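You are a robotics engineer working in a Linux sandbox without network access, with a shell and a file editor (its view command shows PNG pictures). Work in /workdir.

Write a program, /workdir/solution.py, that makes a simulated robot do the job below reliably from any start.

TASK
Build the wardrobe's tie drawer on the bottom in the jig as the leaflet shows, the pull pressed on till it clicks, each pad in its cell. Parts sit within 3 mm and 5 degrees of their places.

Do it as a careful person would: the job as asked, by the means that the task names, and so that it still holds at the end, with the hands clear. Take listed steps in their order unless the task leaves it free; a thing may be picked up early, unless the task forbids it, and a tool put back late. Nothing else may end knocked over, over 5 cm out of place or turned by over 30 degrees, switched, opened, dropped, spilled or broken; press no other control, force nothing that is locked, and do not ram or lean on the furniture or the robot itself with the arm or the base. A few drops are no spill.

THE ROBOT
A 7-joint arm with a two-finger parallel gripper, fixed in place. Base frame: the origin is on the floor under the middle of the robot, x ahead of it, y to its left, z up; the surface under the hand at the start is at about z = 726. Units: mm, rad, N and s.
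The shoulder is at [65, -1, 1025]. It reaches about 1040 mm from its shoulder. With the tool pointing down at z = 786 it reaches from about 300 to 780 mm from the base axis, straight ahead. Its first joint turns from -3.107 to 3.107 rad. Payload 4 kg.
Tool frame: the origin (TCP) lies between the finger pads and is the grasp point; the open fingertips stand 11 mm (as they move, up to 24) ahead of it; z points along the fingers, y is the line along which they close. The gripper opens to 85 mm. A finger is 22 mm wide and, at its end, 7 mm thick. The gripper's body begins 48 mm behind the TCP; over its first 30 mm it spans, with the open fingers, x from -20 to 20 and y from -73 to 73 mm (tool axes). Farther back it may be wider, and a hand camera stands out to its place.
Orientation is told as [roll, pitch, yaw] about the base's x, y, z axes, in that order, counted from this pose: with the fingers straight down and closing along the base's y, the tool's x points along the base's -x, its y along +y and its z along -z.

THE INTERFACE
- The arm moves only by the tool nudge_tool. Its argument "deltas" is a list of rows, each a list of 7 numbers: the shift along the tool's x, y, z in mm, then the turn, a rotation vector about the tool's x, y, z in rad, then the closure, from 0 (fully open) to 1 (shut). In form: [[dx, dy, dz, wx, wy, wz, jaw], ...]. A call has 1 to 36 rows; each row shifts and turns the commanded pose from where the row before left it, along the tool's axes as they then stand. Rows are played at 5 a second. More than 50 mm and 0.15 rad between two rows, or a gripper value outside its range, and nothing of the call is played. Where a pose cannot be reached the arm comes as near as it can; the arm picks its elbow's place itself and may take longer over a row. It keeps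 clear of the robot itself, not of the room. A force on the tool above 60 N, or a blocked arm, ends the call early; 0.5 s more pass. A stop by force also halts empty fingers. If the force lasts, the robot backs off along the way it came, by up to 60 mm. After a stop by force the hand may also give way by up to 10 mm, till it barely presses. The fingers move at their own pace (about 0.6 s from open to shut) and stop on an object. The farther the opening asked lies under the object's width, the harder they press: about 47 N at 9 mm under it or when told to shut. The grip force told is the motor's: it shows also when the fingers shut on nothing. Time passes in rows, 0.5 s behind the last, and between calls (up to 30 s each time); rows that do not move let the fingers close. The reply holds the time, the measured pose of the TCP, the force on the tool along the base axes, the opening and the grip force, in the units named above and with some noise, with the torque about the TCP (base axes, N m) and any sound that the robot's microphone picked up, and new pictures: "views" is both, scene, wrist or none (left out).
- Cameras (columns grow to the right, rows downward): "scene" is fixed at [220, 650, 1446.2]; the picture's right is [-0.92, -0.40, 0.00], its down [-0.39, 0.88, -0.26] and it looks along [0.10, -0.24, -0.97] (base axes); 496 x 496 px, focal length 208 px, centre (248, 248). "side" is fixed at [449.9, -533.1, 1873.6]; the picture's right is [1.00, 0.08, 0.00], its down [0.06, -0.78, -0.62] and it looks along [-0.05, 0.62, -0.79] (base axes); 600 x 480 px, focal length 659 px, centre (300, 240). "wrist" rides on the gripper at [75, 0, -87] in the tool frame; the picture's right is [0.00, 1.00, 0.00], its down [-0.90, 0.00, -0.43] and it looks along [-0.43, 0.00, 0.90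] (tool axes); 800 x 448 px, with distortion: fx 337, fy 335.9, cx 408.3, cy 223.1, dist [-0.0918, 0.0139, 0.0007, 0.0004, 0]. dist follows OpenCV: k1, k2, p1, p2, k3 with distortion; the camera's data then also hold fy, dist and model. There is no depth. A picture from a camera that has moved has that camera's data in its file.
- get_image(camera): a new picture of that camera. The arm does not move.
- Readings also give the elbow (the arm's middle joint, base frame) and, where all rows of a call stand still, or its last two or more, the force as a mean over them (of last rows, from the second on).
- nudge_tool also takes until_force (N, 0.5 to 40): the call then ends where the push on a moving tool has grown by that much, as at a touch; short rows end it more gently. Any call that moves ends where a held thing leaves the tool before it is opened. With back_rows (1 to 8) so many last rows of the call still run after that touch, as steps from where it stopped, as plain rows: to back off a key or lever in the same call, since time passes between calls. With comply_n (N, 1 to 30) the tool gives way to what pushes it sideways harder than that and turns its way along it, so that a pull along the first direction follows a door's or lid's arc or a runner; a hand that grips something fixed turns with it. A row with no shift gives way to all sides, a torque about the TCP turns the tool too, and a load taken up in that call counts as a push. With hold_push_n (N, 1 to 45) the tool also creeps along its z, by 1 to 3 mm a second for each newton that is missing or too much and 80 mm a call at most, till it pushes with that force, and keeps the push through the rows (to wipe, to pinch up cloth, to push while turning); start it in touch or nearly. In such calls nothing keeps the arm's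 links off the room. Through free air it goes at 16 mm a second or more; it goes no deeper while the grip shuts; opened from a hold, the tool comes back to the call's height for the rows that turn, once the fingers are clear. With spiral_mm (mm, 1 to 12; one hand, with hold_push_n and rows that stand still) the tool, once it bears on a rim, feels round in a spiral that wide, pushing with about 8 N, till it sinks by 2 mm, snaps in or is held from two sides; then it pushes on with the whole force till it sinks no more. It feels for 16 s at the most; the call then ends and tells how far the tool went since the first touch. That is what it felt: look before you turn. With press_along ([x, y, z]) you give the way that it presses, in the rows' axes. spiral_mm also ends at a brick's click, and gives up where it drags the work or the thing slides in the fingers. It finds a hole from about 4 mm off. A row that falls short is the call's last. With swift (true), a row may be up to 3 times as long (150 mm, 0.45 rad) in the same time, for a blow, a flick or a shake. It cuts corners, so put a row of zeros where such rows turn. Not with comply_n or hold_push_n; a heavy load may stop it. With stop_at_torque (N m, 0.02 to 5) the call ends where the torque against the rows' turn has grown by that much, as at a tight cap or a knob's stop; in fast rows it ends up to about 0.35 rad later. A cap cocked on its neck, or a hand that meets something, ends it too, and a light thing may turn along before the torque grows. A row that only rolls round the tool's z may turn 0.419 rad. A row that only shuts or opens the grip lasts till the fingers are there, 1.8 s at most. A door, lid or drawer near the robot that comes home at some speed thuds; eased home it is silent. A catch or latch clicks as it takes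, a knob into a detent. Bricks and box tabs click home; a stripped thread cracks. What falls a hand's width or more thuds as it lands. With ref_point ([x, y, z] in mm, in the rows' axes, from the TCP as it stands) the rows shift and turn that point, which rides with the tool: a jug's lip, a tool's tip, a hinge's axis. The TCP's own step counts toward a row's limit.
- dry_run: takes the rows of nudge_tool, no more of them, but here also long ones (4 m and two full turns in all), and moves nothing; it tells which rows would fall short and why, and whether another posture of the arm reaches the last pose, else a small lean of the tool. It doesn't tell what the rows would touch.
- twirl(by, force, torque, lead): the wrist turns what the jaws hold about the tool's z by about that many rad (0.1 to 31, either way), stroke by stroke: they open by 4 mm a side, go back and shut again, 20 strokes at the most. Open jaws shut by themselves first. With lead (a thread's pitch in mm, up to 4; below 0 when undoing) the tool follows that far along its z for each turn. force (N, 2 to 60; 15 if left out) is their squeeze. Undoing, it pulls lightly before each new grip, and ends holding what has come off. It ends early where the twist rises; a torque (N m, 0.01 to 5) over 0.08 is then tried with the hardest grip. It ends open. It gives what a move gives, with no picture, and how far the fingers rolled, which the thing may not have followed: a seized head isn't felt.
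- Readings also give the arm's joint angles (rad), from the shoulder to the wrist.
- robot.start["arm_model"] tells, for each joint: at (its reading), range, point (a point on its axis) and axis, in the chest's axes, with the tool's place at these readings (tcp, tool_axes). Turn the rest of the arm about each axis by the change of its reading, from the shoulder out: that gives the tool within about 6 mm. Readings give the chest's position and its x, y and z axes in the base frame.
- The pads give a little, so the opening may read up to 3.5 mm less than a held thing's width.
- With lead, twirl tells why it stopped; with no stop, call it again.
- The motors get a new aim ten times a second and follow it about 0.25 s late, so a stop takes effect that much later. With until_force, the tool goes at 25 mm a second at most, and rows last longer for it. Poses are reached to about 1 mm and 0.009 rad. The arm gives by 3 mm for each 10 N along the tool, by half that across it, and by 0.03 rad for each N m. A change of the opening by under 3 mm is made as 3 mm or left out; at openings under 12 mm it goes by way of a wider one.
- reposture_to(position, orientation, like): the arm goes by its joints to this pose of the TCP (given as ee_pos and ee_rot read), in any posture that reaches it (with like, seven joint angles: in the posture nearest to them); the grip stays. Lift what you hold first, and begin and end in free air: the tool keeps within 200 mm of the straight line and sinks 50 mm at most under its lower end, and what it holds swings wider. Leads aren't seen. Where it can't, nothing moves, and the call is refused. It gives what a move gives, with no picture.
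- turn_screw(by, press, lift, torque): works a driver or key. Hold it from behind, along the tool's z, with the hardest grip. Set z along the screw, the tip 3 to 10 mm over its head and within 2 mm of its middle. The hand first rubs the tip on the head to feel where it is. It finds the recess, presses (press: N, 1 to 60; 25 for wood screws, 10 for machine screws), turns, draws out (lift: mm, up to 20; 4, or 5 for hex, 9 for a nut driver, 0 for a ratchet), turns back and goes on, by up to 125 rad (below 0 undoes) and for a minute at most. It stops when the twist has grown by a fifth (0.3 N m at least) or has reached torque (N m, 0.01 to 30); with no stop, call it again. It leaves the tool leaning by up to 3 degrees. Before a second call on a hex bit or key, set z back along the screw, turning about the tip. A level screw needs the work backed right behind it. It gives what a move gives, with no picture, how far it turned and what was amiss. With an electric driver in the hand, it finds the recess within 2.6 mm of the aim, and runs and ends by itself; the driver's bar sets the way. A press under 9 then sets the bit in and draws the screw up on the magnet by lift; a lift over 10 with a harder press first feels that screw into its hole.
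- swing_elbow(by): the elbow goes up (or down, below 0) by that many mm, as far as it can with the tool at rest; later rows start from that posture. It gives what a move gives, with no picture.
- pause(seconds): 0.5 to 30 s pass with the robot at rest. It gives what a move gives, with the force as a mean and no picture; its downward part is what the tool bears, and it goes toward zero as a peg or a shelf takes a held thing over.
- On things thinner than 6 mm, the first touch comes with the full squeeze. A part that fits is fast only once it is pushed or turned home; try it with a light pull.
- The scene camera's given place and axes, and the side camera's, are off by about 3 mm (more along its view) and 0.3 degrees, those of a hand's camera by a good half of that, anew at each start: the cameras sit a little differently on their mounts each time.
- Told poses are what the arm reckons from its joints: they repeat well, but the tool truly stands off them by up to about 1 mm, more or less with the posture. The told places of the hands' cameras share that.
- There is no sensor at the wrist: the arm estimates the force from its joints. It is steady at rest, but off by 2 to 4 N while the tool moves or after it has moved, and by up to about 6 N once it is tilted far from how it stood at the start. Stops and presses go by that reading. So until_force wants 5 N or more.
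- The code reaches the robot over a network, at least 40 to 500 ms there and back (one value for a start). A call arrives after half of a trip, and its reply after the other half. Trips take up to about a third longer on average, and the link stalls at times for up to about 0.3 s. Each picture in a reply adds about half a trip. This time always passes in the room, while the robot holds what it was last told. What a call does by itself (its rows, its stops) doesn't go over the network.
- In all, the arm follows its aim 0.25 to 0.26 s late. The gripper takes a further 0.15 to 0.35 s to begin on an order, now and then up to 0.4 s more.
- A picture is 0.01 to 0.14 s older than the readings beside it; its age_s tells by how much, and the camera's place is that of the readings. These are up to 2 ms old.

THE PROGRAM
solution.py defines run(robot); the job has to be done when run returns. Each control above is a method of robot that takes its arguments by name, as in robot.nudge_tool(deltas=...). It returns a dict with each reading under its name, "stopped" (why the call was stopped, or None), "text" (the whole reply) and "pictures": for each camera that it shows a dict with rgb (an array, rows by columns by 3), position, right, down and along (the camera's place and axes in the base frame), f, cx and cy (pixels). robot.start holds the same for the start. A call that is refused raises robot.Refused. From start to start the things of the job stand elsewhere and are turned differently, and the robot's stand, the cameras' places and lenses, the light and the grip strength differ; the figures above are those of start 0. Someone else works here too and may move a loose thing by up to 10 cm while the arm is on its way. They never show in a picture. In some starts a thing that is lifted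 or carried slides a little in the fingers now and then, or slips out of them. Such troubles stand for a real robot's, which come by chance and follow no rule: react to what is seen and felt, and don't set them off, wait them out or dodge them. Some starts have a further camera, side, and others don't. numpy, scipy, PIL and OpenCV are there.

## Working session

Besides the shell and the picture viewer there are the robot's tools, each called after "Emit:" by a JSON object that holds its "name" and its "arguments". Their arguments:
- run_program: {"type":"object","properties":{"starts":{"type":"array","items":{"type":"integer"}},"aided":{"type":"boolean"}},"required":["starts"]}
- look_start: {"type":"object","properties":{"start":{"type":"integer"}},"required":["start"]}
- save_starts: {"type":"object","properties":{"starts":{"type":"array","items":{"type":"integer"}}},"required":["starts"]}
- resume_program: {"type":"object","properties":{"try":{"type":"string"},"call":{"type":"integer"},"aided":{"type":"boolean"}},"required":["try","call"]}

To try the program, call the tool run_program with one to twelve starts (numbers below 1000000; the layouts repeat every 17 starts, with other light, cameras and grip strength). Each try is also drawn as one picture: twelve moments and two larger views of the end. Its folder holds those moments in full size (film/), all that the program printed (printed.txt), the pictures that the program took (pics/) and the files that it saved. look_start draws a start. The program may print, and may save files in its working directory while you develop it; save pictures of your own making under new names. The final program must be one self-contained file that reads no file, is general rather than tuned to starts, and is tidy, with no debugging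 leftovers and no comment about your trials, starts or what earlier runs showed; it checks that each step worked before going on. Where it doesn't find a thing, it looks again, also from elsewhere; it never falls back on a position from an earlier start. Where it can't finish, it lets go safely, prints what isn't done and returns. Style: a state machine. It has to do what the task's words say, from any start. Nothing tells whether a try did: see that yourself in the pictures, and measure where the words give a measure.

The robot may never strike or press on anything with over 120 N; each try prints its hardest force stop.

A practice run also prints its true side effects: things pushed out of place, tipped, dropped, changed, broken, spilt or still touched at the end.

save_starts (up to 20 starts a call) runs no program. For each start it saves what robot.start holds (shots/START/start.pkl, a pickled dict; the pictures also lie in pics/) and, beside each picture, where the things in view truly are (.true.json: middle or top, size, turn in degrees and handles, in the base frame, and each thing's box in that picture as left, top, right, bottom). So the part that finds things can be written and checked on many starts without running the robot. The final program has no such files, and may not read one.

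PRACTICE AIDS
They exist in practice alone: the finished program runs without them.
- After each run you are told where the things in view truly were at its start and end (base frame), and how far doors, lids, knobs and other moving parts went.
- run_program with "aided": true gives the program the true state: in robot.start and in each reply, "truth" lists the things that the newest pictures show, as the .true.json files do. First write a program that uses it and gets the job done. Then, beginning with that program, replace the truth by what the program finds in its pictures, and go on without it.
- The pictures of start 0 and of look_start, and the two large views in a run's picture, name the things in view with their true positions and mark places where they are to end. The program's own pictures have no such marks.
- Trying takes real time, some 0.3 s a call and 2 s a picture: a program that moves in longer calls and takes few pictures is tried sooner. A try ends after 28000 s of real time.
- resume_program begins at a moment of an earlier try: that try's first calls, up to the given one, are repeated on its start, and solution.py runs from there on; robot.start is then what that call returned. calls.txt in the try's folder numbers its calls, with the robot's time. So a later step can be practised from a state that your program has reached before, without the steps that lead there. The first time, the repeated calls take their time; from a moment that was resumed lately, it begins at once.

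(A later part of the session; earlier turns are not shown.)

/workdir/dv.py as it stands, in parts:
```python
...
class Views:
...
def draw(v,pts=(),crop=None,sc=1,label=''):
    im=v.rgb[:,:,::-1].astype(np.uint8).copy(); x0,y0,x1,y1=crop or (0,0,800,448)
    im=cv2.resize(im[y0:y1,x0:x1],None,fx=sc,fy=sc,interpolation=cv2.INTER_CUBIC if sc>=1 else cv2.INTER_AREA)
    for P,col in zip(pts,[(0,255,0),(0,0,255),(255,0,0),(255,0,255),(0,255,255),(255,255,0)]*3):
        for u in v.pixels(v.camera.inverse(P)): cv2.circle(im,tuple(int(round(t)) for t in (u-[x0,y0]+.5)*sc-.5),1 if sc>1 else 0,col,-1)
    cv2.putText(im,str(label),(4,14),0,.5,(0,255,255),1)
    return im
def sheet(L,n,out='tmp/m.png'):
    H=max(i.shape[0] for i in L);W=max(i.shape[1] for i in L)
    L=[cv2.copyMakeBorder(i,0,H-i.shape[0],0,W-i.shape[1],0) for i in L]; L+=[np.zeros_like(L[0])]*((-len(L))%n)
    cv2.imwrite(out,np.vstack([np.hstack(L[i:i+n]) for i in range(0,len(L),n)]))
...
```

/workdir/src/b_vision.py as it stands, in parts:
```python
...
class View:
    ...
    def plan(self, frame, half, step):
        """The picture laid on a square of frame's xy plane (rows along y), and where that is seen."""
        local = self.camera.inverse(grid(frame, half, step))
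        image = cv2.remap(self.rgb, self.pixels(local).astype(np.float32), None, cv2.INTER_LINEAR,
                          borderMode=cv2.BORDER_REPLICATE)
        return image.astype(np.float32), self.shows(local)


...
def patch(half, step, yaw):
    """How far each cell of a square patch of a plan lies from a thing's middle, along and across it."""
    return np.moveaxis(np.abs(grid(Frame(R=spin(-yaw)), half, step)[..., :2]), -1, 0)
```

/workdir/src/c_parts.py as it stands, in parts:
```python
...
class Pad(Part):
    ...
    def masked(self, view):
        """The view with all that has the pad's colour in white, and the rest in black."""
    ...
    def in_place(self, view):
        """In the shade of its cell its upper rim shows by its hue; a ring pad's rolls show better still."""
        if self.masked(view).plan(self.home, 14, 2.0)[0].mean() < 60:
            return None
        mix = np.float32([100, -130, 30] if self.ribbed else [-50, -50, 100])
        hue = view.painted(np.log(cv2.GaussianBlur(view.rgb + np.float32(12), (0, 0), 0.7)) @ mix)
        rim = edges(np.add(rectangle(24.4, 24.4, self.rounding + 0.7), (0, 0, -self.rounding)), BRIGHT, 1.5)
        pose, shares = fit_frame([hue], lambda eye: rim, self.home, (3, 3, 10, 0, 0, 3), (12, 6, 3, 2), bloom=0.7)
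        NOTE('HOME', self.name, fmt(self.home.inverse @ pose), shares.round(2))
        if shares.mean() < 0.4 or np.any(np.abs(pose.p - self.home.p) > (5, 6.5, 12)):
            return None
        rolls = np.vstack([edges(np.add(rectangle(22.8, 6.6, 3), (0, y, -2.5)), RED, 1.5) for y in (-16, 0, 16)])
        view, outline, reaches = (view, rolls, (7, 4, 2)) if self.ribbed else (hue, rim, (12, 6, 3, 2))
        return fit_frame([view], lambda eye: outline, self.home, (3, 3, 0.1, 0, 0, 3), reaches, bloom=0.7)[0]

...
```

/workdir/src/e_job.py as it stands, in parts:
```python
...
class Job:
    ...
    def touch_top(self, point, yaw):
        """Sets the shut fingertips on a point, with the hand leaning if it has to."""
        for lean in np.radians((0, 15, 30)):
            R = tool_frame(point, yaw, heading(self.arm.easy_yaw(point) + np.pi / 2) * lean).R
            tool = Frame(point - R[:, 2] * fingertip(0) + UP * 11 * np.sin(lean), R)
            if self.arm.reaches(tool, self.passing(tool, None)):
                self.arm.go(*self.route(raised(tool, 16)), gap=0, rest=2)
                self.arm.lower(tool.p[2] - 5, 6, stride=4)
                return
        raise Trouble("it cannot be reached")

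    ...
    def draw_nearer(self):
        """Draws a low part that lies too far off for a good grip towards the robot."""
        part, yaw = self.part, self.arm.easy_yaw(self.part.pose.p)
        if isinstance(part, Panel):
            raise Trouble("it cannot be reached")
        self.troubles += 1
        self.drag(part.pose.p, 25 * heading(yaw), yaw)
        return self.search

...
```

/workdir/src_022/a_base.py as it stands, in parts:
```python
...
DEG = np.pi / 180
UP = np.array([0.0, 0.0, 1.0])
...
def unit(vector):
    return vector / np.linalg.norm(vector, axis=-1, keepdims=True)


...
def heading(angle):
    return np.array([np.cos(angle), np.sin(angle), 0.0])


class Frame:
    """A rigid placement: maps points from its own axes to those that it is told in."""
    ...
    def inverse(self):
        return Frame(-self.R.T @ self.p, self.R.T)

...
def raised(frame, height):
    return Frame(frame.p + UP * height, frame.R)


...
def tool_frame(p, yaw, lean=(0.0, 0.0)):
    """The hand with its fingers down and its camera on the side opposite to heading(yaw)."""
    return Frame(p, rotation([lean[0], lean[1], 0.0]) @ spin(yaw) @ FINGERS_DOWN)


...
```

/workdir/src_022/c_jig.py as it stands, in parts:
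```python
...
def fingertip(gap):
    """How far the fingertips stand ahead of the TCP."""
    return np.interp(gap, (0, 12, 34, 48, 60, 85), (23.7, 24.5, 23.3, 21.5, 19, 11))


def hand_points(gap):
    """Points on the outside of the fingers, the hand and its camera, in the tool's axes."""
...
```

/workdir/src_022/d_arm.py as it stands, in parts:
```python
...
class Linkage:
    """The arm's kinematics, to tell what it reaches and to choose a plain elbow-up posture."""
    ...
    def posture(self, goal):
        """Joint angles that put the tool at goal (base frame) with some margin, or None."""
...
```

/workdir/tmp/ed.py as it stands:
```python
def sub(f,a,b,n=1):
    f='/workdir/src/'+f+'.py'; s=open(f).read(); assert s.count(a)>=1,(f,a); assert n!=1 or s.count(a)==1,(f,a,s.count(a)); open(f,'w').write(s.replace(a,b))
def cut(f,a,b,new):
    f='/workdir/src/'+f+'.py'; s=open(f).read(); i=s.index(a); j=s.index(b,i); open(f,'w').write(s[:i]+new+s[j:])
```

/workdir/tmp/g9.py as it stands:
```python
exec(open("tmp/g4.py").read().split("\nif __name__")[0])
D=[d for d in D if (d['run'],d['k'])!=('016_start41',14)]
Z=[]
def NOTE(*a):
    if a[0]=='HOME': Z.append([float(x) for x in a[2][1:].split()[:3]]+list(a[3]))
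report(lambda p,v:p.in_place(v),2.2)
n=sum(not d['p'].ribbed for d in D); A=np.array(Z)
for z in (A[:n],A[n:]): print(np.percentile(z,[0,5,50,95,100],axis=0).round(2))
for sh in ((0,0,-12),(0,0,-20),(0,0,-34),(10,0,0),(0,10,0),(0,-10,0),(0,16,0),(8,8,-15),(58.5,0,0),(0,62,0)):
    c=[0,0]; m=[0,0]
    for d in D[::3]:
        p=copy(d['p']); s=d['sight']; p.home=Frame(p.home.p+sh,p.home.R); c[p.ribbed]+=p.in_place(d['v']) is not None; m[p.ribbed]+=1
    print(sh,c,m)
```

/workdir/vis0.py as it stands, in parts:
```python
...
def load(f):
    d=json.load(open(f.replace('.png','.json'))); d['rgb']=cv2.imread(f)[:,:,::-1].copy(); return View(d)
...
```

```bash
cd /workdir; cat > tmp/e1.py <<'E'
exec(open('tmp/ed.py').read())
sub('c_parts','''        if self.masked(view).plan(self.home, 14, 2.0)[0].mean() < 60:
            return None
''','''        cover, (x, y) = self.masked(view).plan(self.home, 32, 1.0)[0], patch(32, 1.0, 0)
        if cover[(x < 15) & (y < 15)].mean() < 70 or cover[(x > 27) | (y > 28)].mean() > 3:
            return None
''')
E
python tmp/e1.py; python tmp/g9.py | tail -22; awk '/## next_part middle watch/{f=1} f' runs/022_start82/notes.txt | cut -c1-175 | grep -v "^  view" | head -70
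```

```text
cushion 81 [ 0.33 -0.24 -0.1 ] [0.77 0.73 0.43]
ring 36 [-0.13 -0.04 -0.05] [0.55 0.7  0.31]
[[-0.92 -2.67 -6.27  0.53  0.5 ]
 [-0.66 -1.4  -5.77  0.84  0.5 ]
 [ 0.18  0.12 -0.05  1.    1.  ]
 [ 0.98  1.82  3.34  1.    1.  ]
 [ 1.37  2.14  5.46  1.    1.  ]]
[[-2.12 -1.6  -4.04  0.27  0.5 ]
 [-1.86 -1.33 -3.82  0.32  0.5 ]
 [-0.5   0.18 -1.13  0.64  0.9 ]
 [ 1.    2.93  6.36  0.84  1.  ]
 [ 1.75  2.96  9.72  0.85  1.  ]]
(0, 0, -12) [20, 10] [27, 12]
(0, 0, -20) [0, 0] [27, 12]
(0, 0, -34) [0, 0] [27, 12]
(10, 0, 0) [3, 0] [27, 12]
(0, 10, 0) [7, 0] [27, 12]
(0, -10, 0) [0, 0] [27, 12]
(0, 16, 0) [0, 0] [27, 12]
(8, 8, -15) [0, 0] [27, 12]
(58.5, 0, 0) [0, 0] [27, 12]
(0, 62, 0) [0, 0] [27, 12]
## next_part middle watch cushion
## search middle watch cushion
  t=544.6 [115.3 159.3 157.9] yaw -99.8 [24.9 -4.2] off [ 0.6  0.1 -0.6] F [-0.  1.  0.] M [-0.1  -0.18 -0.02] op 85.1 0.0 J [ 0.6  0.8 -0.1]  
  t=548.4 [366.5 191.6 158.2] yaw -117.3 [ 22.2 -11.5] off [ 0.7 -0.6 -0.3] F [ 1. -1. -1.] M [0.07 0.08 0.12] op 85.1 0.1 J [ 0.3  1.  -0. ]  
  t=551.5 [410.2 -54.3 158.4] yaw -131.4 [ 18.7 -16.5] off [ 0.8 -0.8 -0.1] F [ 1. -1. -2.] M [0.18 0.04 0.07] op 85.1 0.0 J [ 0.1  0.6 -0. ]  
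  t=553.3 [ 368.5 -158.6  143. ] yaw -135.6 [ 17.7 -18. ] off [ 0.4 -1.   0.5] F [ 1. -2. -0.] M [0.16 0.29 0.19] op 85.1 0.0 J [-0.   0.4 -0. ]  
measure (0.03 -0.02 -0.01 | -0.00 0.00 -0.30) [1. 1.]
## approach middle watch cushion
grips [5.2, 7.4, 8.0, 13.6, 13.6] (389.82 -137.47 12.99 | -0.00 0.00 38.96)
  t=557.6 [ 390.2 -137.9   76. ] yaw -141.1 [0.  0.2] off [ 0.4 -0.4 -0.5] F [-0. -0. -0.] M [ 0.   -0.14 -0.11] op 61.2 0.0 J [0.  0.8 0. ]  
measure (0.90 -0.01 -0.00 | -0.00 0.00 0.07) [1. 1.]
## grasp middle watch cushion
  t=558.8 [ 391.3 -137.1   42.4] yaw -141.1 [0.  0.2] off [ 0.8 -0.2 -0.1] F [ 0. -0.  1.] M [ 0.09 -0.01 -0.06] op 61.2 0.0 J [0.  0.8 0. ]  
  t=560.5 [ 390.8 -137.5   15.9] yaw -141.1 [0.  0.2] off [ 0.3 -0.6 -0.6] F [-2. -1.  0.] M [ 0.21 -0.23 -0.03] op 61.2 0.0 J [0.  0.9 0. ] {'until_force': 10} 
  t=562.2 [ 390.9 -137.4   16.3] yaw -141.1 [0.  0.2] off [ 0.3 -0.5 -0.2] F [-2. -1.  1.] M [ 0.23 -0.23 -0.05] op 48.1 42.0 J [0.  0.9 0. ]  
  t=563.1 [ 390.9 -137.4   16.3] yaw -141.1 [0.  0.2] off [ 0.3 -0.5 -0.2] F [-2. -1.  1.] M [ 0.21 -0.25 -0.04] op 48.1 42.1 J [0.  0.9 0. ]  
held (0.06 0.00 0.23 | -0.11 -0.11 0.00)
  t=564.3 [ 391.  -137.4   40.2] yaw -141.1 [0.  0.2] off [ 0.5 -0.5 -0.3] F [-1.  1. -1.] M [-0.11 -0.16 -0.04] op 48.1 41.4 J [0.  0.9 0. ]  
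## lay_pad middle watch cushion
  t=568.6 [-29.3 -62.3 108.5] yaw -90.1 [-0.1  0.2] off [-0.1 -0.2 -0.8] F [-1.  1.  1.] M [ 0.02 -0.13 -0.02] op 48.1 41.8 J [ 0.7  0.6 -0.2]  
  t=571.5 [-28.8 -63.1  57.8] yaw -90.1 [-0.2  0.2] off [ 0.4 -1.  -0.5] F [-0.  0.  1.] M [ 0.01 -0.14  0.03] op 48.1 41.9 J [ 0.7  0.7 -0.2] {'until_force': 7} 
fall 21.0 (-1.02 -0.44 20.48 | 0.06 0.06 -0.06)
  t=573.1 [-28.7 -62.   58. ] yaw -90.1 [-0.1  0.2] off [ 0.5  0.  -0.3] F [-1.  0.  1.] M [-0.01 -0.11 -0.05] op 52.7 0.0 J [ 0.7  0.7 -0.2]  
  t=574.1 [-28.8 -62.5  88. ] yaw -90.1 [-0.1  0.2] off [ 0.4 -0.5 -0.3] F [-0. -0.  0.] M [ 0.15 -0.06 -0.01] op 52.7 0.0 J [ 0.7  0.6 -0.2]  
## inspect middle watch cushion
  t=576.2 [-27.4 -80.2 112.7] yaw -86.4 [15.   0.8] off [ 0.8 -0.4 -0.1] F [-0. -0.  1.] M [ 0.03 -0.08 -0.04] op 85.1 0.2 J [ 0.7  0.4 -0.2]  
HOME middle watch cushion (-1.54 -0.82 -1.28 | -0.00 0.00 -0.76) [1. 1.]
SITS [ 0.81 -1.33 -0.  ] -0.7
## next_part right watch cushion
## search right watch cushion
  t=579.5 [410.  -53.7 158.9] yaw -131.1 [ 18.6 -16.2] off [ 0.6 -0.2  0.4] F [-0. -0. -0.] M [-0.07 -0.18  0.03] op 85.1 0.1 J [ 0.   0.6 -0.1]  
  t=582.6 [306.5 240.6 135.3] yaw -112.1 [ 32.3 -13. ] off [-0.1  0.1  0.2] F [-0. -1. -2.] M [ 0.05 -0.21  0.11] op 85.1 0.1 J [ 0.4  1.  -0.1]  
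measure (0.48 0.41 -0.00 | -0.00 -0.00 -0.74) [1. 1.]
## approach right watch cushion
grips [] (323.64 311.55 13.00 | -0.00 -0.00 34.33)
## draw_nearer right watch cushion
TROUBLE it cannot be reached
## recover right watch cushion
  t=584.7 [306.8 240.4 135.2] yaw -112.1 [ 32.4 -13.1] off [ 0.3 -0.2  0.1] F [-0. -1. -2.] M [-0.05 -0.18  0.06] op 85.1 0.0 J [ 0.4  1.  -0.1]  
  t=585.6 [306.7 240.4 135.2] yaw -112.1 [ 32.4 -13.1] off [ 0.1 -0.2  0.1] F [-0. -1. -2.] M [-0.06 -0.16  0.07] op 85.1 0.0 J [ 0.4  1.  -0.1]  
  t=586.6 [299.9 224.  159.5] yaw -112.1 [ 32.4 -13.1] off [-0.2 -0.6 -0.2] F [-0.  0. -1.] M [-0.06 -0.    0.02] op 85.1 0.0 J [ 0.4  0.9 -0.1]  
## approach right watch cushion
grips [] (323.64 311.55 13.00 | -0.00 -0.00 34.33)
## draw_nearer right watch cushion
TROUBLE it cannot be reached
## recover right watch cushion
  t=589.0 [300.1 224.4 160. ] yaw -112.1 [ 32.4 -13.1] off [-0.1 -0.2  0.3] F [ 0.  0. -1.] M [-0.13 -0.02  0.02] op 85.1 0.0 J [ 0.4  0.9 -0.1]  
  t=589.8 [300.1 224.4 160. ] yaw -112.1 [ 32.4 -13.1] off [-0.1 -0.2  0.3] F [ 0.  0. -1.] M [-0.11 -0.    0.02] op 85.1 0.1 J [ 0.4  0.9 -0.1]  
  t=590.8 [294.3 208.3 183.7] yaw -112.1 [ 32.4 -13.1] off [ 0.6 -0.4 -0.6] F [-1. -1. -2.] M [ 0.07 -0.07  0.05] op 85.1 0.0 J [ 0.4  0.9 -0.1]  
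## approach right watch cushion
grips [] (323.64 311.55 13.00 | -0.00 -0.00 34.33)
## draw_nearer right watch cushion
TROUBLE it cannot be reached
## recover right watch cushion
  t=592.9 [294.1 208.2 184. ] yaw -112.1 [ 32.4 -13.1] off [ 0.5 -0.5 -0.3] F [-1. -0. -2.] M [ 0.06 -0.13 -0.04] op 85.1 0.0 J [ 0.4  0.9 -0.1]  
  t=593.7 [294.1 208.2 184. ] yaw -112.1 [ 32.4 -13.1] off [ 0.5 -0.5 -0.3] F [-1. -0. -2.] M [ 0.06 -0.13 -0.04] op 85.1 0.0 J [ 0.4  0.9 -0.1]  
  t=594.7 [287.8 192.1 209.4] yaw -112.1 [ 32.4 -13.1] off [ 0.6 -0.6  0.6] F [ 1. -0. -1.] M [-0.12  0.13  0.12] op 85.1 0.1 J [ 0.4  0.8 -0.1]  
## approach right watch cushion
grips [] (323.64 311.55 13.00 | -0.00 -0.00 34.33)
## draw_nearer right watch cushion
TROUBLE it cannot be reached
## recover right watch cushion
  t=597.0 [287.8 192.4 209. ] yaw -112.1 [ 32.4 -13.1] off [ 0.6 -0.3  0.2] F [ 1. -0. -0.] M [-0.13  0.15  0.12] op 85.1 0.1 J [ 0.4  0.8 -0.1]  
  t=597.9 [287.8 192.4 209. ] yaw -112.1 [ 32.4 -13.1] off [ 0.6 -0.3  0.2] F [ 1. -0. -0.] M [-0.15  0.18  0.14] op 85.1 0.0 J [ 0.4  0.8 -0.1]  
  t=598.9 [281.2 176.5 234.1] yaw -112.1 [ 32.4 -13.1] off [ 0.4 -0.2  0.7] F [ 1. -0. -0.] M [-0.06  0.06  0.08] op 85.1 0.2 J [ 0.4  0.7 -0.1]  
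## approach right watch cushion
grips [] (323.64 311.55 13.00 | -0.00 -0.00 34.33)
## draw_nearer right watch cushion
TROUBLE it cannot be reached
## recover right watch cushion
```

```bash
cd /workdir; awk '/## next_part left watch/{f=1} /## next_part middle watch/{f=0} f' runs/022_start82/notes.txt | cut -c1-175 | head -50; cat > tmp/g12.py <<'E'
exec(open('dv.py').read().split("if __name__")[0])
V=Views('022_start82'); last=None; L=[]
for k in range(48,len(V)):
    m=V.meta[k]; W=Frame(*m['work'])
    print(k,round(m['clock']),[W.inverse(t['centre']).round().tolist() for t in m['truth'] if 'cushion' in t['name']])
st=V.meta[-1]['start']; K=Linkage(st); print(W.inverse(K.points[0]), np.linalg.norm((W([324,312,0])-K.points[0])[:2]))
sheet([draw(V[k],label=k) for k in (52,53,54,len(V)-2)],2)
E
python tmp/g12.py
```

```text
## next_part left watch cushion
## search left watch cushion
  t=479.2 [-190.3  119.5  158.3] yaw -73.5 [24.   6.8] off [ 0.9 -0.5 -0.2] F [-0.  0. -1.] M [-0.09 -0.01 -0.15] op 85.1 0.1 J [ 1.   0.7 -0.1]  
  view 50
  t=482.4 [115.5 159.  158.1] yaw -99.7 [24.6 -4.1] off [ 0.7 -0.2 -0.4] F [ 1.  1. -1.] M [-0.19  0.05 -0.01] op 84.8 0.0 J [ 0.6  0.8 -0.1]  
  view 51
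  t=486.1 [259.2 243.1 143.4] yaw -108.8 [23.6 -8. ] off [ 0.6 -0.8  0.9] F [-2.  1. -1.] M [-0.1  -0.27 -0.15] op 84.8 0.0 J [ 0.4  1.1 -0. ]  
  view 52
measure (-0.08 0.04 -0.00 | -0.00 -0.00 -0.12) [1. 1.]
## approach left watch cushion
grips [356.6, 360.0, 378.1, 380.5, 400.6] (273.25 276.87 13.00 | -0.00 -0.00 38.01)
  t=492.7 [271.3 271.4  82.7] yaw -144.1 [ 25.5 -20.8] off [1.  0.  0.4] F [ 2. -0.  0.] M [-0.13  0.23  0.25] op 60.8 0.2 J [0.6 1.2 0.4]  
  view 53
measure (-0.51 0.15 -0.02 | -0.00 0.00 0.16) [1. 1.]
## grasp left watch cushion
  t=494.0 [270.6 271.4  48. ] yaw -144.1 [ 25.5 -20.9] off [ 0.8  0.2 -0.2] F [-0. -0. -2.] M [ 0.03 -0.11 -0.03] op 60.8 0.0 J [0.6 1.2 0.4]  
  t=495.6 [271.  271.2  22. ] yaw -144.1 [ 25.5 -20.8] off [ 1.2  0.1 -0.2] F [ 1.  0. -2.] M [-0.01 -0.02  0.11] op 60.8 0.0 J [0.6 1.3 0.4] {'until_force': 10} 
  t=497.3 [271.4 271.4  22. ] yaw -144.1 [ 25.6 -20.7] off [ 1.7  0.2 -0.2] F [ 0. -0. -2.] M [ 0.06 -0.09  0.19] op 0.0 34.2 J [0.6 1.3 0.4]  
  t=498.1 [271.4 271.3  22. ] yaw -144.1 [ 25.6 -20.7] off [ 1.6  0.2 -0.2] F [ 0. -0. -2.] M [ 0.06 -0.11  0.2 ] op 0.0 33.7 J [0.6 1.3 0.4]  
TROUBLE the fingers did not get it
## recover left watch cushion
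  t=499.0 [271.4 271.4  22.1] yaw -144.1 [ 25.6 -20.7] off [ 1.7  0.2 -0.1] F [ 0. -0. -2.] M [ 0.08 -0.09  0.18] op 0.0 34.0 J [0.6 1.3 0.4]  
  t=500.2 [271.4 271.4  22. ] yaw -144.1 [ 25.6 -20.7] off [ 1.7  0.2 -0.2] F [ 0. -0. -2.] M [ 0.06 -0.08  0.21] op 5.9 0.0 J [0.6 1.3 0.4]  
  t=501.2 [260.5 258.1  48.3] yaw -144.1 [ 25.6 -20.7] off [ 1.  -0.4  0.9] F [ 0.  0. -0.] M [-0.16 -0.01  0.08] op 5.9 0.1 J [0.7 1.2 0.4]  
## approach left watch cushion
grips [356.6, 360.1, 378.2, 380.6, 400.7] (272.75 276.67 12.98 | -0.00 -0.00 38.17)
  t=506.9 [270.  270.8  81.8] yaw -144.0 [ 25.6 -20.7] off [ 0.2 -0.3 -0.4] F [ 0.  1. -1.] M [-0.24 -0.    0.05] op 61.2 0.0 J [0.6 1.2 0.3]  
  view 54
measure (0.00 0.00 0.00 | 0.00 0.00 0.00) [0. 0.]
## search left watch cushion
  t=512.1 [263.3 247.  158.4] yaw -109.2 [23.7 -8.2] off [ 0.7 -0.2 -0.1] F [-1.  1. -1.] M [-0.13 -0.11 -0.06] op 85.1 0.1 J [ 0.4  1.1 -0. ]  
  view 55
  t=515.6 [115.8 159.  157.9] yaw -99.9 [24.8 -4.1] off [ 1.  -0.2 -0.6] F [-2. -1. -0.] M [ 0.01 -0.36 -0.07] op 85.1 0.0 J [ 0.6  0.8 -0. ]  
  view 56
  t=518.7 [370.8  50.  143. ] yaw -123.0 [ 21.  -13.7] off [ 1.1 -0.4  0.5] F [-0.  2. -1.] M [-0.28 -0.12  0.02] op 85.1 0.1 J [0.2 0.7 0. ]  
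  view 57
measure (-0.21 0.05 -0.01 | 0.00 -0.00 0.39) [1. 1.]
## approach left watch cushion
grips [16.6, 18.5, 19.7, 25.3, 26.7] (391.06 75.38 12.99 | -0.00 -0.00 -44.28)
  t=522.8 [389.6  73.5  78.5] yaw -134.2 [ 8.8 -8.5] off [ 0.3 -0.1  0.2] F [0. 0. 0.] M [-0.03  0.04  0.03] op 61.2 0.1 J [0.3 1.  0.1]  
  view 58
measure (-0.11 0.32 -0.09 | 0.00 -0.00 0.03) [1. 1.]
## grasp left watch cushion
  t=524.0 [390.   74.   43.6] yaw -134.2 [ 8.7 -8.4] off [ 0.6  0.1 -0.7] F [ 0.  1. -0.] M [-0.04 -0.06 -0.07] op 61.2 0.0 J [0.3 1.1 0.1]  
  t=525.7 [390.2  73.7  18.4] yaw -134.2 [ 8.7 -8.4] off [ 0.8 -0.2  0.1] F [2. 0. 1.] M [-0.06  0.32  0.14] op 61.2 0.1 J [0.3 1.1 0.1] {'until_force': 10} 
  t=527.5 [390.2  73.4  18.1] yaw -134.2 [ 8.7 -8.4] off [ 0.8 -0.5 -0.2] F [2. 0. 1.] M [-0.06  0.36  0.19] op 48.1 42.0 J [0.3 1.1 0.1]  
  t=528.3 [390.2  73.4  18.1] yaw -134.2 [ 8.7 -8.4] off [ 0.8 -0.5 -0.2] F [2. 0. 1.] M [-0.07  0.34  0.18] op 48.1 41.6 J [0.3 1.1 0.1]  
held (-0.00 -0.21 0.15 | -0.09 -0.00 0.00)
  t=529.6 [390.3  73.6  42.7] yaw -134.2 [ 8.8 -8.5] off [ 0.8 -0.2  0.4] F [ 0. -1.  0.] M [ 0.13  0.03 -0.01] op 48.1 42.0 J [0.3 1.1 0.1]  
## lay_pad left watch cushion
48 445 [[391.0, 75.0, -6.0], [390.0, -137.0, -6.0], [274.0, 277.0, -6.0]]
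49 477 [[391.0, 75.0, -6.0], [390.0, -137.0, -6.0], [274.0, 277.0, -6.0]]
50 479 [[391.0, 75.0, -6.0], [390.0, -137.0, -6.0], [274.0, 277.0, -6.0]]
51 482 [[391.0, 75.0, -6.0], [390.0, -137.0, -6.0], [274.0, 277.0, -6.0]]
52 486 [[391.0, 75.0, -6.0], [390.0, -137.0, -6.0], [274.0, 277.0, -6.0]]
53 493 [[391.0, 75.0, -6.0], [390.0, -137.0, -6.0], [274.0, 277.0, -6.0]]
54 507 [[391.0, 75.0, -6.0], [390.0, -137.0, -6.0], [324.0, 311.0, -6.0]]
55 512 [[391.0, 75.0, -6.0], [390.0, -137.0, -6.0], [324.0, 311.0, -6.0]]
56 516 [[391.0, 75.0, -6.0], [390.0, -137.0, -6.0], [324.0, 311.0, -6.0]]
57 519 [[391.0, 75.0, -6.0], [390.0, -137.0, -6.0], [324.0, 311.0, -6.0]]
58 523 [[391.0, 75.0, -6.0], [390.0, -137.0, -6.0], [324.0, 311.0, -6.0]]
59 541 [[-87.0, -62.0, 15.0], [390.0, -137.0, -6.0], [324.0, 311.0, -6.0]]
60 545 [[-87.0, -62.0, 15.0], [390.0, -137.0, -6.0], [324.0, 311.0, -6.0]]
61 548 [[-87.0, -62.0, 15.0], [390.0, -137.0, -6.0], [324.0, 311.0, -6.0]]
62 552 [[-87.0, -62.0, 15.0], [390.0, -137.0, -6.0], [324.0, 311.0, -6.0]]
63 553 [[-87.0, -62.0, 15.0], [390.0, -137.0, -6.0], [324.0, 311.0, -6.0]]
64 558 [[-87.0, -62.0, 15.0], [390.0, -137.0, -6.0], [324.0, 311.0, -6.0]]
65 576 [[-87.0, -62.0, 15.0], [-28.0, -63.0, 15.0], [324.0, 311.0, -6.0]]
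66 580 [[-87.0, -62.0, 15.0], [-28.0, -63.0, 15.0], [324.0, 311.0, -6.0]]
67 583 [[-87.0, -62.0, 15.0], [-28.0, -63.0, 15.0], [324.0, 311.0, -6.0]]
68 606 [[-87.0, -62.0, 15.0], [-28.0, -63.0, 15.0], [324.0, 311.0, -6.0]]
[  -1.91150721 -523.16213487 -871.04052819] 896.501033478867
```

View /workdir/tmp/m.png

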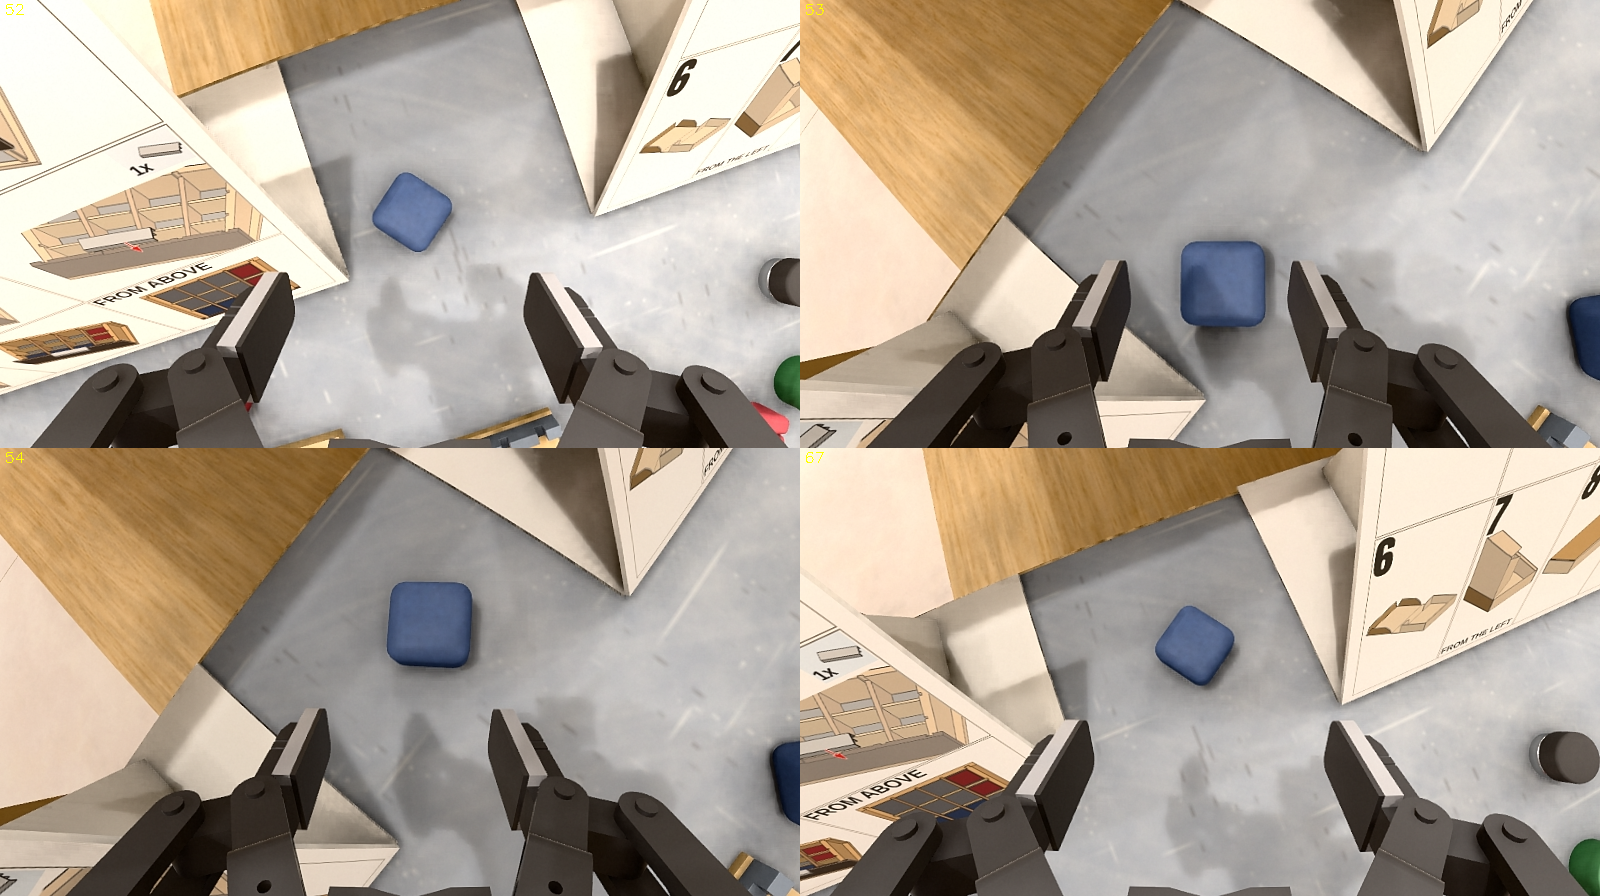

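```bash
cd /workdir; cat > tmp/g13.py <<'E'
exec(open('dv.py').read().split("if __name__")[0])
m=Views('022_start82').meta[-1]; W=Frame(*m['work']); K=Linkage(m['start']); b=W.inverse(K.points[0]); b[2]=0
d=unit(np.array([324,312,0])-b); yaw=np.arctan2(-d[1],-d[0])
for z in (13,-10):
  for lean in np.radians((0,15,30,40,45,50,55,60,65,70)):
    ok=[]
    for r in range(700,1010,5):
        point=b+d*r+UP*z
        R=tool_frame(point,yaw,heading(yaw+np.pi/2)*lean).R
        tool=Frame(point-R[:,2]*fingertip(0)+UP*11*np.sin(lean),R)
        J=[K.posture(W@t) for t in (tool,raised(tool,84-z))]
        if all(j is not None for j in J): ok.append(r); last=J
    print(z,round(lean/DEG),ok[:1],ok[-1:],np.round(last[0],2),(tool(hand_points(0))[:,2]).min().round())
for s in range(17):
    st=pickle.load(open(f'shots/{s}/start.pkl','rb')); K=Linkage(st); T=[]
    for f in glob.glob(f'shots/{s}/pics/*.true.json'): T+=json.load(open(f))['things']
    print(s,sorted({(round(np.linalg.norm((t['centre']-K.chest(K.points[0]))[:2])),t['name'][:5]) for t in T if any(k in t['name'] for k in('cushion','ring pad','pull'))})[-3:])
E
python tmp/g13.py
```

```text
13 0 [700] [710] [ 0.41  1.27  0.    0.5  -0.    1.37  0.  ] 13.0
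13 15 [700] [800] [ 0.41  1.3   0.    0.46 -0.    1.12  0.  ] 13.0
13 30 [710] [885] [ 0.41  1.35  0.    0.43 -0.    0.84  0.  ] 13.0
13 40 [840] [935] [ 0.41  1.41  0.    0.4  -0.    0.63  0.  ] 13.0
13 45 [895] [955] [ 0.41  1.43  0.    0.42 -0.    0.51  0.  ] 13.0
13 50 [940] [975] [ 0.41  1.47  0.    0.39 -0.    0.41  0.  ] 13.0
13 55 [980] [995] [ 0.41  1.53  0.    0.33 -0.01  0.33  0.01] 13.0
13 60 [] [] [ 0.41  1.53  0.    0.33 -0.01  0.33  0.01] 13.0
13 65 [] [] [ 0.41  1.53  0.    0.33 -0.01  0.33  0.01] 13.0
13 70 [] [] [ 0.41  1.53  0.    0.33 -0.01  0.33  0.01] 13.0
-10 0 [700] [710] [ 0.41  1.29  0.    0.52 -0.    1.33  0.  ] -10.0
-10 15 [700] [800] [ 0.41  1.32  0.    0.48 -0.    1.08  0.  ] -10.0
-10 30 [725] [885] [ 0.41  1.38  0.    0.43 -0.    0.8   0.  ] -10.0
-10 40 [850] [935] [ 0.41  1.45  0.    0.39 -0.    0.61  0.  ] -10.0
-10 45 [900] [955] [ 0.41  1.47  0.    0.4  -0.    0.49  0.  ] -10.0
-10 50 [945] [975] [ 0.41  1.51  0.    0.37 -0.    0.39  0.  ] -10.0
-10 55 [985] [990] [ 0.41  1.54  0.    0.37 -0.01  0.27  0.01] -10.0
-10 60 [] [] [ 0.41  1.54  0.    0.37 -0.01  0.27  0.01] -10.0
-10 65 [] [] [ 0.41  1.54  0.    0.37 -0.01  0.27  0.01] -10.0
-10 70 [] [] [ 0.41  1.54  0.    0.37 -0.01  0.27  0.01] -10.0
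0 [(656, 'ring '), (700, 'watch'), (783, 'ring ')]
1 [(596, 'ring '), (606, 'watch'), (629, 'ring ')]
2 [(714, 'ring '), (740, 'edge '), (757, 'watch')]
3 [(646, 'watch'), (716, 'ring '), (742, 'watch')]
4 [(648, 'edge '), (658, 'ring '), (724, 'ring ')]
5 [(597, 'ring '), (598, 'watch'), (665, 'watch')]
6 [(678, 'ring '), (699, 'edge '), (736, 'ring ')]
7 [(720, 'watch'), (739, 'ring '), (832, 'ring ')]
8 [(552, 'watch'), (590, 'edge '), (675, 'ring ')]
9 [(592, 'watch'), (603, 'edge '), (656, 'ring ')]
10 [(561, 'ring '), (593, 'edge '), (658, 'watch')]
11 [(663, 'edge '), (668, 'watch'), (710, 'ring ')]
12 [(569, 'edge '), (589, 'watch'), (658, 'ring ')]
13 [(645, 'watch'), (669, 'watch'), (745, 'ring ')]
14 [(716, 'watch'), (719, 'ring '), (846, 'watch')]
15 [(695, 'watch'), (746, 'edge '), (844, 'watch')]
16 [(697, 'watch'), (719, 'watch'), (753, 'edge ')]
```

```bash
cd /workdir; cat > tmp/e1.py <<'E'
exec(open('tmp/ed.py').read())
sub('e_job','np.radians((0, 15, 30)):','np.radians((0, 15, 30, 38, 44, 50)):')
sub('e_job','25 * heading(yaw), yaw)','40 * heading(yaw), yaw)')
E
python tmp/e1.py; awk '/FORCED.*(cushion|pad)/{f=1} f' runs/022_start87/notes.txt | sed 's/off \[[^]]*\]//; s/M \[[^]]*\]//; s/J \[[^]]*\]//' | cut -c1-150 | awk '/## find_fallen/{s=1} /^FALLEN/{s=0} !s' | grep -v "^HOME\|^candidate" | head -60
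```

```text
FORCED middle watch cushion 8 18
  t=767.2 [ 96.7 -61.3 121. ] yaw -92.5 [ 0.1 -0. ]  F [-2. -0. -1.]  op 0.0 30.8   forced: the held thing left the tool
TROUBLE the hand was stopped on its way (forced: the held thing left the tool)
## recover middle watch cushion
  t=768.0 [ 96.7 -61.3 121. ] yaw -92.5 [ 0.1 -0. ]  F [-2. -0. -1.]  op 0.0 30.2   
DROP (96.79 -60.09 117.41 | -0.00 -0.11 -2.48)
  t=769.2 [ 96.  -62.  121.1] yaw -92.5 [ 0.1 -0. ]  F [-2. -2. -1.]  op 5.9 0.2   
  t=770.1 [ 96.  -61.9 151.6] yaw -92.5 [ 0.2 -0. ]  F [ 1. -0. -1.]  op 5.9 0.1   
FALLEN [ 97. -60.   0.]
located (159.16 -55.16 31.40 | -2.07 5.25 -1.68) [0.58 0.81]
located (-86.89 -63.28 34.19 | -0.85 -2.31 -0.03) [0.44 0.64]
## salvage middle watch cushion
SALVAGE -17.5 48 64 (159.16 -55.16 31.40 | -2.07 5.25 -1.68) (157.61 -55.21 29.05 | 177.84 -2.46 -0.05) [ 2.  0. -2.]
  t=787.4 [157.1 -53.2  89. ] yaw 178.4 [-2.3  0.1]  F [-1. -1. -1.]  op 64.4 0.0   
  t=790.4 [157.2 -55.4  29. ] yaw 178.4 [-2.2  0.1]  F [ 0. -1. -0.]  op 64.4 0.0  {'until_force': 7} 
  t=792.0 [157.1 -55.7  29. ] yaw 178.4 [-2.2  0.1]  F [ 0. -1. -1.]  op 48.1 37.3   
  t=794.4 [157.1 -55.3  65.4] yaw 178.4 [-2.2  0.1]  F [-1. -2. -3.]  op 48.1 38.0   
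  t=796.2 [157.4 -55.2 118.6] yaw 178.4 [-2.2  0.1]  F [-1. -0. -1.]  op 48.1 37.8   
## set_down middle watch cushion
  t=800.4 [-280.     0.1   43. ] yaw -90.1 [-0.2  0.1]  F [ 0.  0. -1.]  op 48.1 37.8   
  t=802.7 [-280.5   -0.3   15.2] yaw -90.1 [-0.2  0. ]  F [-1. -1. -0.]  op 48.1 37.6  {'until_force': 7} stopped in row 7: the force on the tool chan
  t=803.9 [-280.5   -0.3   15.2] yaw -90.1 [-0.2  0. ]  F [-1. -1. -1.]  op 64.0 0.1   
  t=804.9 [-280.2   -0.6   45.5] yaw -90.1 [-0.2  0. ]  F [ 0. -1. -2.]  op 64.0 0.1   
FALLEN [-280.    0.    0.]
located (-280.89 -0.61 18.66 | -0.40 -2.67 89.99) [0.93 0.99]
## approach middle watch cushion
grips [5.5, 6.2, 9.8, 11.9, 13.9] (-280.91 -0.57 18.00 | 0.00 0.00 90.03)
  t=821.4 [-281.5   -0.6   81. ] yaw -89.9 [-0.1 -0.1]  F [-0. -1. -2.]  op 61.0 0.0   
  view 93
measure (0.18 -0.36 -0.19 | -0.00 0.00 0.30) [1. 1.]
## grasp middle watch cushion
  t=822.5 [-280.8    0.1   47.6] yaw -89.9 [-0.1 -0.1]  F [-1. -1. -0.]  op 61.0 0.0   
  t=824.1 [-280.9   -1.1   21.2] yaw -89.9 [-0.1 -0.1]  F [ 0.  0. -1.]  op 61.0 0.0  {'until_force': 10} 
  t=825.8 [-281.    -1.    21.3] yaw -89.5 [-0.1 -0.1]  F [ 1.  1. -1.]  op 48.1 38.4   
  t=826.6 [-281.    -1.    21.3] yaw -89.5 [-0.1 -0.1]  F [ 1.  1. -1.]  op 48.1 38.0   
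held (0.59 -0.00 0.05 | 0.11 -0.06 -0.00)
  t=827.7 [-281.1   -0.8   45. ] yaw -89.5 [-0.1 -0.1]  F [-1. -1. -0.]  op 48.1 37.6   
## lay_pad middle watch cushion
  t=831.1 [-29.3 -62.3 108.8] yaw -89.9 [ 0. -0.]  F [-1. -1. -1.]  op 48.1 37.9   
  t=832.5 [-29.3 -62.3 108.9] yaw -90.1 [0.  0.1]  F [ 1. -2.  1.]  op 48.1 37.5   
  t=833.9 [-29.1 -62.2 108.9] yaw -90.0 [-0.   0.1]  F [-1. -1. -1.]  op 48.1 37.4   
  t=835.3 [-29.5 -62.5 109. ] yaw -90.0 [-0.   0.1]  F [-0. -1. -1.]  op 48.1 37.7   
  t=838.0 [-29.3 -62.3  57.5] yaw -90.1 [0.  0.1]  F [ 1. -1. -1.]  op 48.1 37.9  {'until_force': 7} 
fall 20.8 (0.26 0.09 20.01 | 0.17 -0.06 -0.08)
  t=839.5 [-29.3 -62.3  57.3] yaw -90.1 [0.  0.1]  F [ 1. -1. -1.]  op 52.9 0.1   
  t=840.5 [-29.4 -62.8  88.3] yaw -90.1 [0.1 0.1]  F [-1.  2. -2.]  op 52.9 0.0   
## inspect middle watch cushion
  t=842.8 [-26.  -79.  112.5] yaw -80.4 [14.6  2.5]  F [-1. -1. -1.]  op 85.1 0.0   
  view 94
SITS [ 0.2  -0.13  0.  ] -0.3
## next_part right watch cushion
## search right watch cushion
  t=846.0 [411.  -53.3 157.5] yaw -127.8 [ 19.7 -15.3]  F [-0. -2. -3.]  op 85.1 0.1   
  view 95
  t=848.0 [ 200.  -119.   160.9] yaw -110.9 [13.9 -5.4]  F [-1. -2. -3.]  op 85.1 0.1   
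  view 96
  t=850.3 [ 445.8 -142.5  141.3] yaw -136.0 [ 17.4 -17.7]  F [-1. -1. -2.]  op 85.1 0.1   
  view 97
measure (0.13 -0.00 -0.01 | -0.00 -0.00 0.18) [1. 1.]
## approach right watch cushion
```

```bash
cd /workdir; cat tmp/f4.py tmp/f7.py; awk '/FORCED.*(cushion|pad)/{f=1} f' runs/022_start88/notes.txt | sed 's/off \[[^]]*\]//; s/M \[[^]]*\]//; s/J \[[^]]*\]//' | cut -c1-150 | awk '/## find_fallen/{s=1} /^FALLEN/{s=0} !s' | grep -v "^HOME\|^candidate" | head -50
```

```text
exec(open('dv.py').read().split("if __name__")[0])
import time,re
def case(d,which=-1):
    V=Views(d[5:]); N=open(d+'/notes.txt').read().split('\n'); i=[k for k,l in enumerate(N) if l.startswith('FALLEN')][which]
    n=[int(l.split()[1]) for l in N[:i] if l.startswith('  view')][-4:]; name=' '.join([l for l in N[:i] if l.startswith('##')][-1].split()[2:])
    spot=np.array([float(x) for x in N[i][8:-1].split()]); K={p.name:p for p in kit()}; others=[]
    for nm,p,R in V.meta[n[0]]['others']: K[nm].pose=Frame(p,R); others.append(K[nm])
    dr=[l for l in N[:i] if l.startswith('DROP')]
    if dr: K[name].bearing=rotation(np.array(dr[-1].split('|')[1].strip(' )').split(),float)*DEG)[:,0]
    return [V[k] for k in n],K[name],spot,others
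def wire(v,part,pose,col=(0,255,0),sc=.6):
    im=np.ascontiguousarray(v.rgb[...,::-1]); C=np.array(list(product((-.5,.5),(-.5,.5),(0,-1))))*part.size
    P=v.pixels(v.camera.inverse(pose(C))) if pose else []
    for i in range(len(P)):
        for j in range(i):
            if (np.abs(C[i]-C[j])>0).sum()==1: cv2.line(im,tuple(np.int32(P[i])),tuple(np.int32(P[j])),(0,0,255) if C[i,2]==C[j,2]==0 else col,1,cv2.LINE_AA)
    return cv2.resize(im[:,130:670],None,fx=sc,fy=sc,interpolation=cv2.INTER_AREA)
if __name__=='__main__':
  ims=[]
  for d in sorted(glob.glob('runs/020*')):
    vs,part,spot,others=case(d); t=time.time(); VERB[0]=1
    print(d[-2:],part.name,end=''); P=part.locate(vs,spot,others); VERB[0]=0
    ims.append(wire(vs[0],part,P and P[0],sc=.7))
    if P:
        part.pose=P[0]; room=Room([o.block for o in others]); W=[]
        for k in part.takes():
            c=max(room.overlap(p,k.gap,1).max() for p in (k.tool,k.tool.moved([0,0,-60,0,0,0]))); W.append((3*max(0,c)-k.merit,c,k))
        s,c,k=min(W,key=lambda w:w[0]); print('        %.1fs'%(time.time()-t),round(s,1),round(c,1),k.width,round(k.gap),(yaw_and_lean(k.tool.R)[1]/DEG).round(),k.held.p.round())
  cv2.imwrite('tmp/o.png',np.vstack([np.hstack(ims[i:i+4]) for i in (0,4,8)]))
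exec(open('tmp/f4.py').read().split("if __name__=='__main__':\n  ims")[0])
ims=[]
for a in sys.argv[1:]:
    d,k=a.split(':'); vs,part,spot,others=case('runs/'+d,int(k)); VERB[0]=1; print(a,end=''); P=part.locate(vs,spot,others); VERB[0]=0
    ims.append(np.hstack([wire(v,part,P and P[0],sc=.7) for v in vs]))
cv2.imwrite('tmp/o.png',np.vstack(ims))
FORCED middle watch cushion 13 22
  t=741.9 [ 48.1 -29.2 121.6] yaw -91.0 [ 0.2 -0.2]  F [-1.  2. -1.]  op 0.0 41.0   forced: the held thing left the tool
TROUBLE the hand was stopped on its way (forced: the held thing left the tool)
## recover middle watch cushion
  t=742.7 [ 48.1 -29.1 121.6] yaw -91.0 [ 0.2 -0.2]  F [-1.  2. -1.]  op 0.0 41.1   
DROP (48.14 -28.86 117.58 | 0.12 0.06 -0.95)
  t=743.9 [ 48.1 -29.2 121.6] yaw -91.0 [ 0.2 -0.2]  F [-1.  2. -1.]  op 6.1 0.1   
  t=745.0 [ 48.4 -28.7 151.9] yaw -91.1 [ 0.2 -0.2]  F [-0.  1. -2.]  op 6.1 0.0   
FALLEN [ 48. -29.   0.]
located (188.71 -6.57 16.34 | 3.14 0.68 1.46) [0.89 0.94]
located (-87.64 -62.88 33.43 | -0.32 3.26 -0.30) [0.62 1.  ]
## salvage middle watch cushion
## draw_clear middle watch cushion
CLEAR [170, 171, 164, 239, 235, 307, 294, 300] [ 0. 22.  0.]
  t=761.8 [-88.3 -63.2  73.1] yaw -90.1 [ 0.2 -0.2]  F [-1.  2.  1.]  op 0.0 39.9   
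  t=763.8 [-88.  -63.1  56.7] yaw -90.1 [ 0.1 -0.2]  F [-1.  1.  0.]  op 0.0 39.3  {'until_force': 6} stopped in row 6: the force on the tool changed 
  t=766.9 [-88.7 -43.3  56.4] yaw -90.3 [-0.4 -0.1]  F [-2. -5.  8.]  op 0.0 40.8   
  t=768.4 [-88.2 -40.6  83.7] yaw -90.5 [-0.1 -0.1]  F [-0.  1. -1.]  op 0.0 39.9   
FALLEN [-88. -63.   0.]
located (180.13 -13.86 47.22 | 31.33 27.76 92.46) [0.32 0.68]
located (-72.79 -59.84 39.27 | 48.61 47.29 80.61) [0.45 0.72]
## salvage middle watch cushion
SALVAGE 4.7 48 64 (-72.79 -59.84 39.27 | 48.61 47.29 80.61) (-87.74 -60.25 74.97 | 0.42 179.99 1.23) [-15.  -0.  36.]
  t=785.4 [-86.9 -60.1 134.3] yaw -0.2 [ 0.8 -0.3]  F [-0.  1. -0.]  op 64.0 0.0   
  t=788.8 [-87.  -59.8  76.9] yaw -0.3 [ 0.7 -0.3]  F [0. 3. 1.]  op 64.0 0.1  {'until_force': 7} stopped in row 12: the force on the tool changed by 
  t=790.2 [-87.1 -59.7  80.6] yaw -0.3 [ 0.8 -0.3]  F [-1.  1. -0.]  op 64.0 0.0   
  t=791.7 [-87.1 -59.8  80.5] yaw -0.3 [ 0.8 -0.3]  F [-1.  1. -0.]  op 0.0 32.4   
  t=794.1 [-87.7 -60.6 116.6] yaw -0.3 [ 0.8 -0.3]  F [-2.  0. -2.]  op 0.0 31.9   
  t=795.8 [-87.3 -60.5 162.9] yaw -0.3 [ 0.8 -0.3]  F [-1.  1. -1.]  op 0.0 32.4   
TROUBLE it slipped out of the fingers
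## recover middle watch cushion
  t=796.6 [-87.3 -60.6 162.7] yaw -0.3 [ 0.8 -0.3]  F [-1.  1. -1.]  op 0.0 31.1   
DROP (-72.80 -60.07 121.46 | 48.42 47.04 80.68)
  t=797.8 [-87.3 -60.6 162.7] yaw -0.3 [ 0.8 -0.3]  F [-1.  1. -1.]  op 6.1 0.0   
  t=798.9 [-87.3 -60.6 193.3] yaw -0.3 [ 0.9 -0.3]  F [-1.  2. -2.]  op 6.1 0.1   
FALLEN [-73. -60.   0.]
located (184.90 -7.99 37.95 | 33.68 32.27 87.92) [0.38 0.55]
located (-72.81 -59.38 37.91 | 45.28 46.65 80.63) [0.59 0.73]
## salvage middle watch cushion
SALVAGE 13.4 48 64 (-72.81 -59.38 37.91 | 45.28 46.65 80.63) (-87.40 -58.73 73.65 | -0.12 -179.99 1.59) [-15.  -0.  36.]
  t=818.7 [-87.8 -58.2 133.2] yaw 0.3 [-1.   0.4]  F [-1.  2.  1.]  op 64.0 0.1   
  t=822.0 [-87.9 -59.   75.8] yaw 0.0 [-1.1  0.3]  F [1. 2. 2.]  op 64.0 1.0  {'until_force': 7} stopped in row 12: the force on the tool changed by a
  t=823.5 [-87.7 -59.2  79.6] yaw 0.1 [-0.9  0.4]  F [0. 2. 0.]  op 64.0 0.1   
  t=825.1 [-87.6 -59.3  79.5] yaw 0.1 [-0.9  0.4]  F [-0.  2.  0.]  op 0.0 41.1   
  t=827.6 [-87.2 -59.4 115.4] yaw -0.0 [-0.9  0.4]  F [ 0.  2. -1.]  op 0.0 40.3   
  t=829.4 [-87.2 -60.2 164.3] yaw -0.0 [-0.9  0.4]  F [-1.  1. -1.]  op 0.0 40.5   
TROUBLE it slipped out of the fingers
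## recover middle watch cushion
  t=830.3 [-87.2 -60.2 164.2] yaw 0.1 [-1.   0.4]  F [-1.  1. -1.]  op 0.0 41.5   
DROP (-72.56 -60.85 122.42 | 45.56 47.02 80.68)
```

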